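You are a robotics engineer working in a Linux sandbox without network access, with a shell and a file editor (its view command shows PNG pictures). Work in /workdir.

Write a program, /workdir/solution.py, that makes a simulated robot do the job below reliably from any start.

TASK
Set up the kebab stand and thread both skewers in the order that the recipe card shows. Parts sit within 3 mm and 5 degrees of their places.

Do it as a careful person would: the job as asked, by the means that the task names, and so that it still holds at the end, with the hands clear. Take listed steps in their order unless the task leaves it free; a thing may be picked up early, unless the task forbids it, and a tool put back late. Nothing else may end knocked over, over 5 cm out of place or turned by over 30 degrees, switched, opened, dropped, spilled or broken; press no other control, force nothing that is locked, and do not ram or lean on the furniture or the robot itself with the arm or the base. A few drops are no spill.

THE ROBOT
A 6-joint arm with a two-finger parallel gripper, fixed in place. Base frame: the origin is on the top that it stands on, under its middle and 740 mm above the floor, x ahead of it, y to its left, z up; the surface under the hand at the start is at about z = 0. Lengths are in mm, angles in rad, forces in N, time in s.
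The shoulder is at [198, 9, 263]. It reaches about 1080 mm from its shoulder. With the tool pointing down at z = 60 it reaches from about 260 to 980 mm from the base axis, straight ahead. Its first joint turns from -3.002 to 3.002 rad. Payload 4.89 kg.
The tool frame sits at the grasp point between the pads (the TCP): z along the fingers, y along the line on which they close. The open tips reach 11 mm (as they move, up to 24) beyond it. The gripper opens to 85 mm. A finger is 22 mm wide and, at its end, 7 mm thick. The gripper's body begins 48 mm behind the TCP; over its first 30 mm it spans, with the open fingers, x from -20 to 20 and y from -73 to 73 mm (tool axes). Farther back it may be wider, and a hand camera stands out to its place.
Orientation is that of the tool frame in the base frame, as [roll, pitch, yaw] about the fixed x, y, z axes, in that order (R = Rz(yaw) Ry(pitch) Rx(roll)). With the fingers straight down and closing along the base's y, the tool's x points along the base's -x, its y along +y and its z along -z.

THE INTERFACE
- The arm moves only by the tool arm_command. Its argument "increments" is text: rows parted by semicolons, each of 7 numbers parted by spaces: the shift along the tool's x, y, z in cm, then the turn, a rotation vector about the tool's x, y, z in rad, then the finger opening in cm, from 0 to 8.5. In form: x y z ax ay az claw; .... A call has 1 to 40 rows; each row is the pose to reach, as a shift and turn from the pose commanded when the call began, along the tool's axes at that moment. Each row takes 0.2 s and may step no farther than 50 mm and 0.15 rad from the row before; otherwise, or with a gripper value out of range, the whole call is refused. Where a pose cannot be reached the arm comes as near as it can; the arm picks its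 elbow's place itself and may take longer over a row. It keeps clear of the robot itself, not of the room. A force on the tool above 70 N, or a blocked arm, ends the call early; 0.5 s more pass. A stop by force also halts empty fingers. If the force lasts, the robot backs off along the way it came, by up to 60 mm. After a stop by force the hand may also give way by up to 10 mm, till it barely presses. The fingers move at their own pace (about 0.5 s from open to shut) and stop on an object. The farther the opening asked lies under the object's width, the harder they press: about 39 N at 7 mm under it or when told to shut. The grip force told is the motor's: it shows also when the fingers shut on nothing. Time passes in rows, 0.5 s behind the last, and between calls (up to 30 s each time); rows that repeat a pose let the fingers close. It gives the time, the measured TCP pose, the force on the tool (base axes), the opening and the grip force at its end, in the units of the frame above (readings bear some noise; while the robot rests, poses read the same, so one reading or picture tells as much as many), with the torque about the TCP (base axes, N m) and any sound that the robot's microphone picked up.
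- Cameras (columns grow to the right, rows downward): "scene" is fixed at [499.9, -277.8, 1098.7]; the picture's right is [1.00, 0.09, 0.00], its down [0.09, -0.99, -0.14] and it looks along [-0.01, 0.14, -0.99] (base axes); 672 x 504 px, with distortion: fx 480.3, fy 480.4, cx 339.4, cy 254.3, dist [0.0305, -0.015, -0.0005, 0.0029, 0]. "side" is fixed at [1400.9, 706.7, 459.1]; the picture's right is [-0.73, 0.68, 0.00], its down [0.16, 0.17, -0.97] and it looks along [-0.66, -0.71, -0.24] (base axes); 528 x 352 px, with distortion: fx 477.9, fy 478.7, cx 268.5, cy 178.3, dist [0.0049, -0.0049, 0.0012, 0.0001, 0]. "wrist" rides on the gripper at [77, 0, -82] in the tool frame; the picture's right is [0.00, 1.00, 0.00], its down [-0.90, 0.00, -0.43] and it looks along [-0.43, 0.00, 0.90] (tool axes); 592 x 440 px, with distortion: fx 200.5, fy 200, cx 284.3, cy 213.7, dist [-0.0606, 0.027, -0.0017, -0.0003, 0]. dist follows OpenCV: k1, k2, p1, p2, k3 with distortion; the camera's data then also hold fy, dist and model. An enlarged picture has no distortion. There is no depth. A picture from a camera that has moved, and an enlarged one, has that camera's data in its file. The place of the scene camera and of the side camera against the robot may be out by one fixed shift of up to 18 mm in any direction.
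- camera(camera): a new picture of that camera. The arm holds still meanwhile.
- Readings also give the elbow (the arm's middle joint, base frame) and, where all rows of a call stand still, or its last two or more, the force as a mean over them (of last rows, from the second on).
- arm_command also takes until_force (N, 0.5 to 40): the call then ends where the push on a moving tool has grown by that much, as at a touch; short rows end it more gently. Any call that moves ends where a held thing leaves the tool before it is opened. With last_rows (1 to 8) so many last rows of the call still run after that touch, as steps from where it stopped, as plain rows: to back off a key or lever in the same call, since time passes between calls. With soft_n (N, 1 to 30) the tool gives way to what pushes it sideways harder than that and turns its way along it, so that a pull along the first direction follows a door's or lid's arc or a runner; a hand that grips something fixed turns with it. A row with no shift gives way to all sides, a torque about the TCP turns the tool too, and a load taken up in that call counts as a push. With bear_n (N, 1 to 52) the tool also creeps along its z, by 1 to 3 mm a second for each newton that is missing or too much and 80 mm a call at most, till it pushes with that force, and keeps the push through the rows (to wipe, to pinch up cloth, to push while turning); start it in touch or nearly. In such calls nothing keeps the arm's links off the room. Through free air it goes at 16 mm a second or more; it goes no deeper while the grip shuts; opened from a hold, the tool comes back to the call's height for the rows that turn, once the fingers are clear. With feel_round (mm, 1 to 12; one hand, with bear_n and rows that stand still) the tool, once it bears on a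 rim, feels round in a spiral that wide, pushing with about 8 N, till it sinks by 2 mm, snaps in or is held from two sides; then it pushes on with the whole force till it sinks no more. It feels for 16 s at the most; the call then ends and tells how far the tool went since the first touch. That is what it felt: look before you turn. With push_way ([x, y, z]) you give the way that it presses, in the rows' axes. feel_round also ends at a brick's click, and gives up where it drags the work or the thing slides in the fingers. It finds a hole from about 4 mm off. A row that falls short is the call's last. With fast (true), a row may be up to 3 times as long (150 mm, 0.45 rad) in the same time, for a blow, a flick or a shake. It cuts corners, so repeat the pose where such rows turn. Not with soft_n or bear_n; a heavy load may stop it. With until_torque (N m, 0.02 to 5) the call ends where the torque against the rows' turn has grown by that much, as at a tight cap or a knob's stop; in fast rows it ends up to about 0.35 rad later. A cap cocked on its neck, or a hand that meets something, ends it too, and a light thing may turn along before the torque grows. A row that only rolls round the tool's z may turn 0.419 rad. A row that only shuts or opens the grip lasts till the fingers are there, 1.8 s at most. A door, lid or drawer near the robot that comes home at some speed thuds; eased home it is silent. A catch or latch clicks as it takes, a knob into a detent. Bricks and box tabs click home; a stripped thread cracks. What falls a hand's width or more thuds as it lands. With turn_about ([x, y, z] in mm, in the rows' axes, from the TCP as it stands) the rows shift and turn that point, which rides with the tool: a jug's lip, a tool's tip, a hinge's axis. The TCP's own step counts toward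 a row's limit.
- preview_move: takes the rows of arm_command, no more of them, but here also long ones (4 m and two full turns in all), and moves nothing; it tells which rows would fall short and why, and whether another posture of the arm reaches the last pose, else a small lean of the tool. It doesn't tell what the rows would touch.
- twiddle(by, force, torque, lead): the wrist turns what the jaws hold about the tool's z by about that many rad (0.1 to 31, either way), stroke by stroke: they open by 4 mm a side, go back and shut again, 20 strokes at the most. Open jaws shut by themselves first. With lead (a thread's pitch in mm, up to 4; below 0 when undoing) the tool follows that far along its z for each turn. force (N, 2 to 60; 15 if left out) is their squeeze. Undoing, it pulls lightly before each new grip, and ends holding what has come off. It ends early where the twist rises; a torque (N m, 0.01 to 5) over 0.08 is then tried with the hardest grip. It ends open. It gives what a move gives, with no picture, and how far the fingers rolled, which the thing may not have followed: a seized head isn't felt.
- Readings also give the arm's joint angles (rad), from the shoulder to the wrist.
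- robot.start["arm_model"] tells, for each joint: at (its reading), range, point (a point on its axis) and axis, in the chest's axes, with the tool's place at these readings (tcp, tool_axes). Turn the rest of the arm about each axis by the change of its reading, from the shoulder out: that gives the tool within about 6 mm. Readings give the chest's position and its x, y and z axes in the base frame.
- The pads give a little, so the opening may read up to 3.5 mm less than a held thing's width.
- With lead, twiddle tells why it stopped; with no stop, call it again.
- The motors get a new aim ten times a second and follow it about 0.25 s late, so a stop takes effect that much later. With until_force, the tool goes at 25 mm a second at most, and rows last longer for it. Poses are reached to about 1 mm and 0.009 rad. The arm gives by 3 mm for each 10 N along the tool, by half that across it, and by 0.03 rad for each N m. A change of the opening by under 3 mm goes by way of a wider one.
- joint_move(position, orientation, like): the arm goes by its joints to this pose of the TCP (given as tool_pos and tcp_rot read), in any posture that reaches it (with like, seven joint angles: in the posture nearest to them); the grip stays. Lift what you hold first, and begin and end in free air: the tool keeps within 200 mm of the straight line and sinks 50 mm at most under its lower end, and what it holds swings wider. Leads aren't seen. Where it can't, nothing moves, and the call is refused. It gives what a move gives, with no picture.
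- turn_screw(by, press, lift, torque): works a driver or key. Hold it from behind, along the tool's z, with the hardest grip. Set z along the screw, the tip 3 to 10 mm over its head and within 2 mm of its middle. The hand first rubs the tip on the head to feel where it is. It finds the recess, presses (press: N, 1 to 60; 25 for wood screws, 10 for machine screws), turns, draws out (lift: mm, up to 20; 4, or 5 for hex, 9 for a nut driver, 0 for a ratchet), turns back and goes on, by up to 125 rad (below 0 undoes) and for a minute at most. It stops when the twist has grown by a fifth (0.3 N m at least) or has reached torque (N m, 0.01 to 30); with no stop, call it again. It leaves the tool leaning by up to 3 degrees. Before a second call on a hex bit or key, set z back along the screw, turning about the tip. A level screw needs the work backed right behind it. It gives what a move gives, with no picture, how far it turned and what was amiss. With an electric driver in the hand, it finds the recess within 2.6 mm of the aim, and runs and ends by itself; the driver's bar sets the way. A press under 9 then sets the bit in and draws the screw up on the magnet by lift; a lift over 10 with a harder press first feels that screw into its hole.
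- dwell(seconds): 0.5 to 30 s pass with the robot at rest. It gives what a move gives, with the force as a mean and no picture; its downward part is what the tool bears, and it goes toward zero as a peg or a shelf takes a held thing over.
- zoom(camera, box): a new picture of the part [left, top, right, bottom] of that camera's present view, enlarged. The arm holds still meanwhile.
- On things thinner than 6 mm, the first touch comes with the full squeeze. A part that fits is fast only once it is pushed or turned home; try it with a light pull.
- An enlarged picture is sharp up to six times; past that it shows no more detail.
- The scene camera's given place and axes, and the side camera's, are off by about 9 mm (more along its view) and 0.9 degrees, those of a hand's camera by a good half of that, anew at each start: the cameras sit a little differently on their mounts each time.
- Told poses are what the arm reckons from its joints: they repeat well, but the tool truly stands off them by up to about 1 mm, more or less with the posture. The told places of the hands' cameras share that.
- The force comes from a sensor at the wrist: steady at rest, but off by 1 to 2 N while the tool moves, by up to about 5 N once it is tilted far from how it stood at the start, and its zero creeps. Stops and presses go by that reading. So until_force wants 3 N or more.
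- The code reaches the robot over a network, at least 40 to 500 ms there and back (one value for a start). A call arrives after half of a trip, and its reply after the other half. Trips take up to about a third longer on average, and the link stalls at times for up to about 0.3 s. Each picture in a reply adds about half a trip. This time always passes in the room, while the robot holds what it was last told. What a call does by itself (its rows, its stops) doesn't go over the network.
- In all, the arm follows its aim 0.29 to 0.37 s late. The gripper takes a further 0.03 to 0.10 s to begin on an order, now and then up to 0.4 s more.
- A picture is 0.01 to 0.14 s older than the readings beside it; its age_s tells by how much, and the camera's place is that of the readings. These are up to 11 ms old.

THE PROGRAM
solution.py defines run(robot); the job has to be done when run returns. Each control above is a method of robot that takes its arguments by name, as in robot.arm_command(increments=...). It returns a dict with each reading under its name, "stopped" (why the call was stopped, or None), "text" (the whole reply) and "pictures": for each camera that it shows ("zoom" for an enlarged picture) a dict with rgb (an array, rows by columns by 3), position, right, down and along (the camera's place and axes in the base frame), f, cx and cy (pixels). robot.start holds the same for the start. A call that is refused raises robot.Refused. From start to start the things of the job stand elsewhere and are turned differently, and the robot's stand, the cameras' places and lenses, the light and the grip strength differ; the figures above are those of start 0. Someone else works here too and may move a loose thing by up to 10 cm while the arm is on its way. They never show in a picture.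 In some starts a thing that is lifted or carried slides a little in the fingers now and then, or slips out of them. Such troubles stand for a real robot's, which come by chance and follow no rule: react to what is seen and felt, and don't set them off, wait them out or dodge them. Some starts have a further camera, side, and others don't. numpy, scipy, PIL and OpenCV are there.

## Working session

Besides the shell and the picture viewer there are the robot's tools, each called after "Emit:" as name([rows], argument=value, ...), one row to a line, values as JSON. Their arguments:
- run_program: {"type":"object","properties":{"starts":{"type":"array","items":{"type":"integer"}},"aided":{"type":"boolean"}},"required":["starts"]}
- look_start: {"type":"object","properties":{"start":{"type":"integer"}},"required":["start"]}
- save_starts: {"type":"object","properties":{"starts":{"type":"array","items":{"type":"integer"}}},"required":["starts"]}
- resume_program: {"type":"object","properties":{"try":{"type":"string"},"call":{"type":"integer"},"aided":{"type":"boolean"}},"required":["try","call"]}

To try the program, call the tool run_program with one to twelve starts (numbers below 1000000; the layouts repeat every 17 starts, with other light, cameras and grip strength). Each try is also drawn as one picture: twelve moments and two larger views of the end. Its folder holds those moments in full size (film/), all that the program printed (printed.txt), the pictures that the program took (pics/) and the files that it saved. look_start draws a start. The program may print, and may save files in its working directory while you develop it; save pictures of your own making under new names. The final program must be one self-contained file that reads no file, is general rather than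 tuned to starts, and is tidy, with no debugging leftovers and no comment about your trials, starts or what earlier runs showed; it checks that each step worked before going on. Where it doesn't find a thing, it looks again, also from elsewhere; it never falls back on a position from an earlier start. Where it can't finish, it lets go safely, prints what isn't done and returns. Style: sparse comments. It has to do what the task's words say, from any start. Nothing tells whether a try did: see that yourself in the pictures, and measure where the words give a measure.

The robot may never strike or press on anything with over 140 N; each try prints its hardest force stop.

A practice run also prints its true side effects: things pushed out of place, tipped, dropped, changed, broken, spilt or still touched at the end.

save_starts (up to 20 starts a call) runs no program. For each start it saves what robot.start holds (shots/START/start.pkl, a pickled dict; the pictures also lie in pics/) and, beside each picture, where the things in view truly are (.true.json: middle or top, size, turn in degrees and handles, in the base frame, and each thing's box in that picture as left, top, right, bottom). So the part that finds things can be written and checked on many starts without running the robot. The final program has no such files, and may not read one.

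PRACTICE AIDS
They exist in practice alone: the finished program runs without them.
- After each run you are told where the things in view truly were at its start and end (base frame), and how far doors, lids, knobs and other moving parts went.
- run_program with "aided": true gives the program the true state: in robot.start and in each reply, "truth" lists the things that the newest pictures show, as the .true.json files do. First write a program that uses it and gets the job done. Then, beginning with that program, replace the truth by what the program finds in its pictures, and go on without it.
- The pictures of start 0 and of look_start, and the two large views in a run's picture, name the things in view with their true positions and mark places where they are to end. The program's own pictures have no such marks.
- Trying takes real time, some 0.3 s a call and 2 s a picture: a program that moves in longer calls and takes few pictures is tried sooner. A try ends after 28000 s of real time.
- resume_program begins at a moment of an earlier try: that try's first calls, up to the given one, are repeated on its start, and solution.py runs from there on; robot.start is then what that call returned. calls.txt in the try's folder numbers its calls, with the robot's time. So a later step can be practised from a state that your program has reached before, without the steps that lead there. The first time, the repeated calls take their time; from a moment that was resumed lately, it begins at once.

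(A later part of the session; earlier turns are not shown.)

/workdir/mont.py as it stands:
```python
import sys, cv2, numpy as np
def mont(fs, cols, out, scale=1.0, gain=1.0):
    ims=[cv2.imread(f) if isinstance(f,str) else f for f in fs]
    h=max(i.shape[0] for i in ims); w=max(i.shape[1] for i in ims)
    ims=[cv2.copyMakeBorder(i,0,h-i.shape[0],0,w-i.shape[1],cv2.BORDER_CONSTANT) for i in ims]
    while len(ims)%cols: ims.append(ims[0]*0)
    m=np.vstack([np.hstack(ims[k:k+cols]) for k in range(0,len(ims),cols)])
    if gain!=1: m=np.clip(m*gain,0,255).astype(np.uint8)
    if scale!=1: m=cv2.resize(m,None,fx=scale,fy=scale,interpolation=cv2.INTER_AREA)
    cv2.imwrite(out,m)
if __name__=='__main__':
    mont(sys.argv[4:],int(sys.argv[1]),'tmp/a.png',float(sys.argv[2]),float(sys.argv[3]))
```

View /workdir/runs/050_start130/film.png

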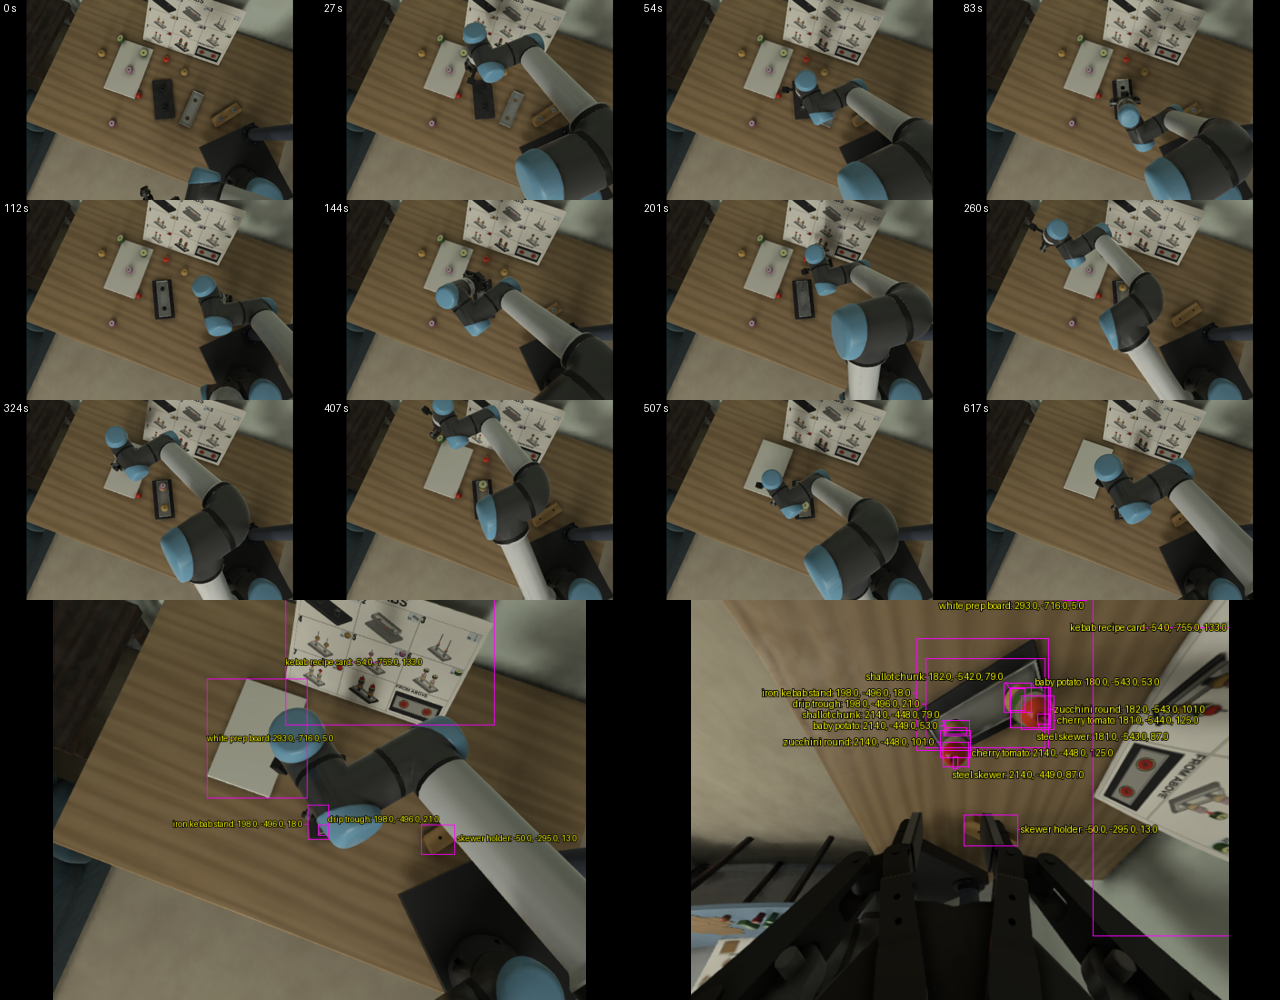

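```bash
cd /workdir && cmp solution.py old/solution_final_041.py && echo same; ls runs/050_start130/pics | grep png | tail -42 | tr '\n' ' '; echo; tail -75 runs/050_start130/calls.txt | tr '\n' ';'
```

```text
same
202_wrist.png 203_zoom.png 206_zoom.png 210_zoom.png 213_zoom.png 214_zoom.png 219_zoom.png 222_wrist.png 223_zoom.png 226_zoom.png 230_zoom.png 234_zoom.png 235_zoom.png 240_zoom.png 244_wrist.png 245_zoom.png 248_zoom.png 252_zoom.png 255_zoom.png 256_zoom.png 262_zoom.png 264_wrist.png 265_zoom.png 268_zoom.png 273_zoom.png 275_zoom.png 276_zoom.png 281_wrist.png 282_zoom.png 285_zoom.png 286_zoom.png 296_wrist.png 297_zoom.png 299_wrist.png 300_zoom.png 302_wrist.png 303_zoom.png 306_zoom.png 311_zoom.png 314_zoom.png 315_zoom.png 320_zoom.png 
203 449.6 s preview_move;204 452.8 s arm_command;205 453.4 s camera;206 454.9 s zoom;207 457.4 s arm_command;208 460.5 s arm_command;209 461.1 s zoom;210 463.9 s arm_command;211 465.7 s arm_command;212 467.5 s arm_command;213 468.1 s zoom;214 469.5 s preview_move;215 472.6 s arm_command;216 473.1 s zoom;217 474.4 s zoom;218 476.2 s arm_command;219 479.3 s arm_command;220 481.1 s arm_command;221 483.1 s arm_command;222 483.6 s zoom;223 494.2 s arm_command;224 494.8 s camera;225 496.2 s zoom;226 500.6 s arm_command;227 503.8 s arm_command;228 504.4 s zoom;229 507.0 s arm_command;230 508.8 s arm_command;231 510.6 s arm_command;232 511.1 s zoom;233 516.4 s arm_command;234 516.9 s zoom;235 518.1 s zoom;236 519.8 s arm_command;237 521.6 s arm_command;238 523.2 s arm_command;239 525.9 s arm_command;240 526.4 s camera;241 528.0 s zoom;242 530.3 s dwell;243 532.4 s arm_command;244 533.0 s zoom;245 534.2 s zoom;246 536.5 s dwell;247 544.1 s arm_command;248 548.9 s arm_command;249 550.4 s arm_command;250 552.7 s arm_command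;251 554.7 s arm_command;252 564.0 s arm_command;253 564.5 s camera;254 566.0 s zoom;255 568.8 s arm_command;256 569.4 s camera;257 570.9 s zoom;258 576.9 s arm_command;259 577.5 s camera;260 579.0 s zoom;261 583.8 s arm_command;262 587.0 s arm_command;263 587.6 s zoom;264 590.3 s arm_command;265 592.3 s arm_command;266 594.1 s arm_command;267 594.7 s zoom;268 599.5 s arm_command;269 603.4 s arm_command;270 603.9 s zoom;271 605.1 s zoom;272 606.9 s arm_command;273 610.0 s arm_command;274 611.7 s arm_command;275 613.8 s arm_command;276 614.3 s zoom;277 616.3 s arm_command;
```

```bash
cd /workdir && p=runs/050_start130/pics; python mont.py 4 0.55 1 $p/273_zoom.png $p/275_zoom.png $p/276_zoom.png $p/281_wrist.png $p/285_zoom.png $p/286_zoom.png $p/296_wrist.png $p/297_zoom.png $p/299_wrist.png $p/300_zoom.png $p/314_zoom.png $p/320_zoom.png
```

```text
(no output)
```

View /workdir/tmp/a.png

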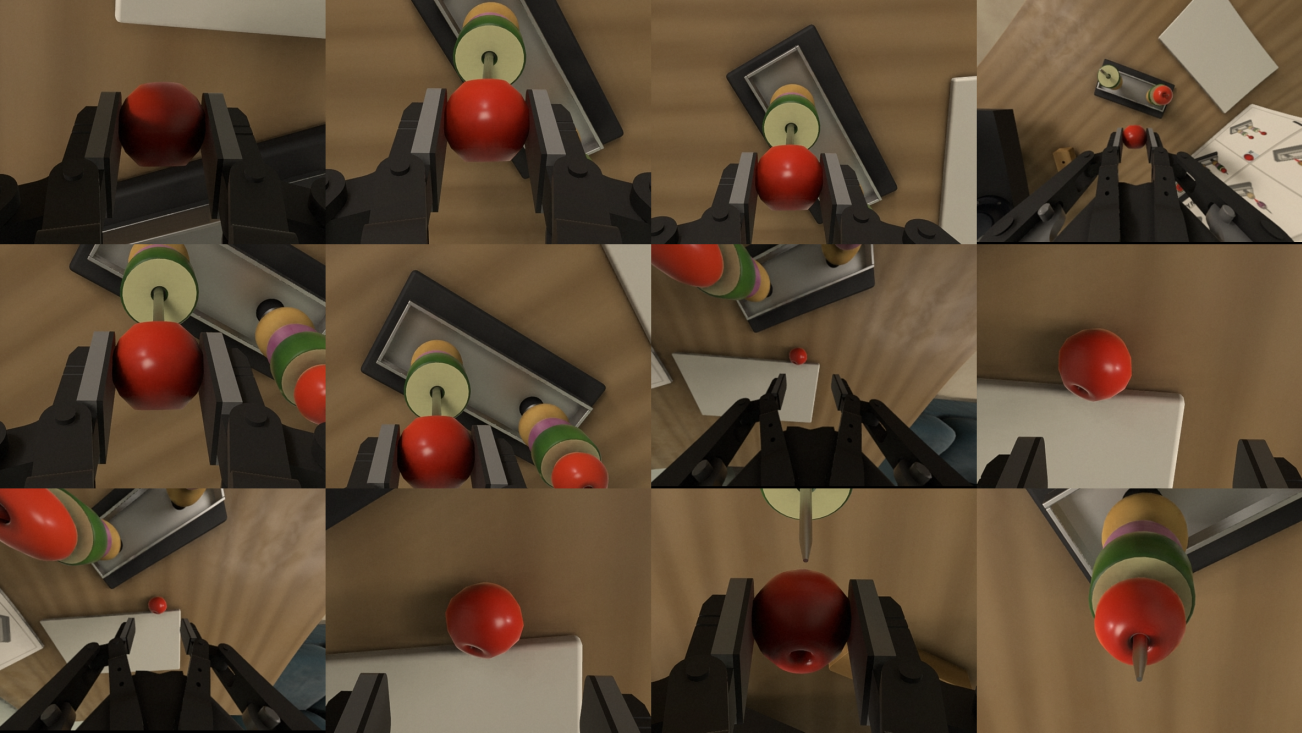

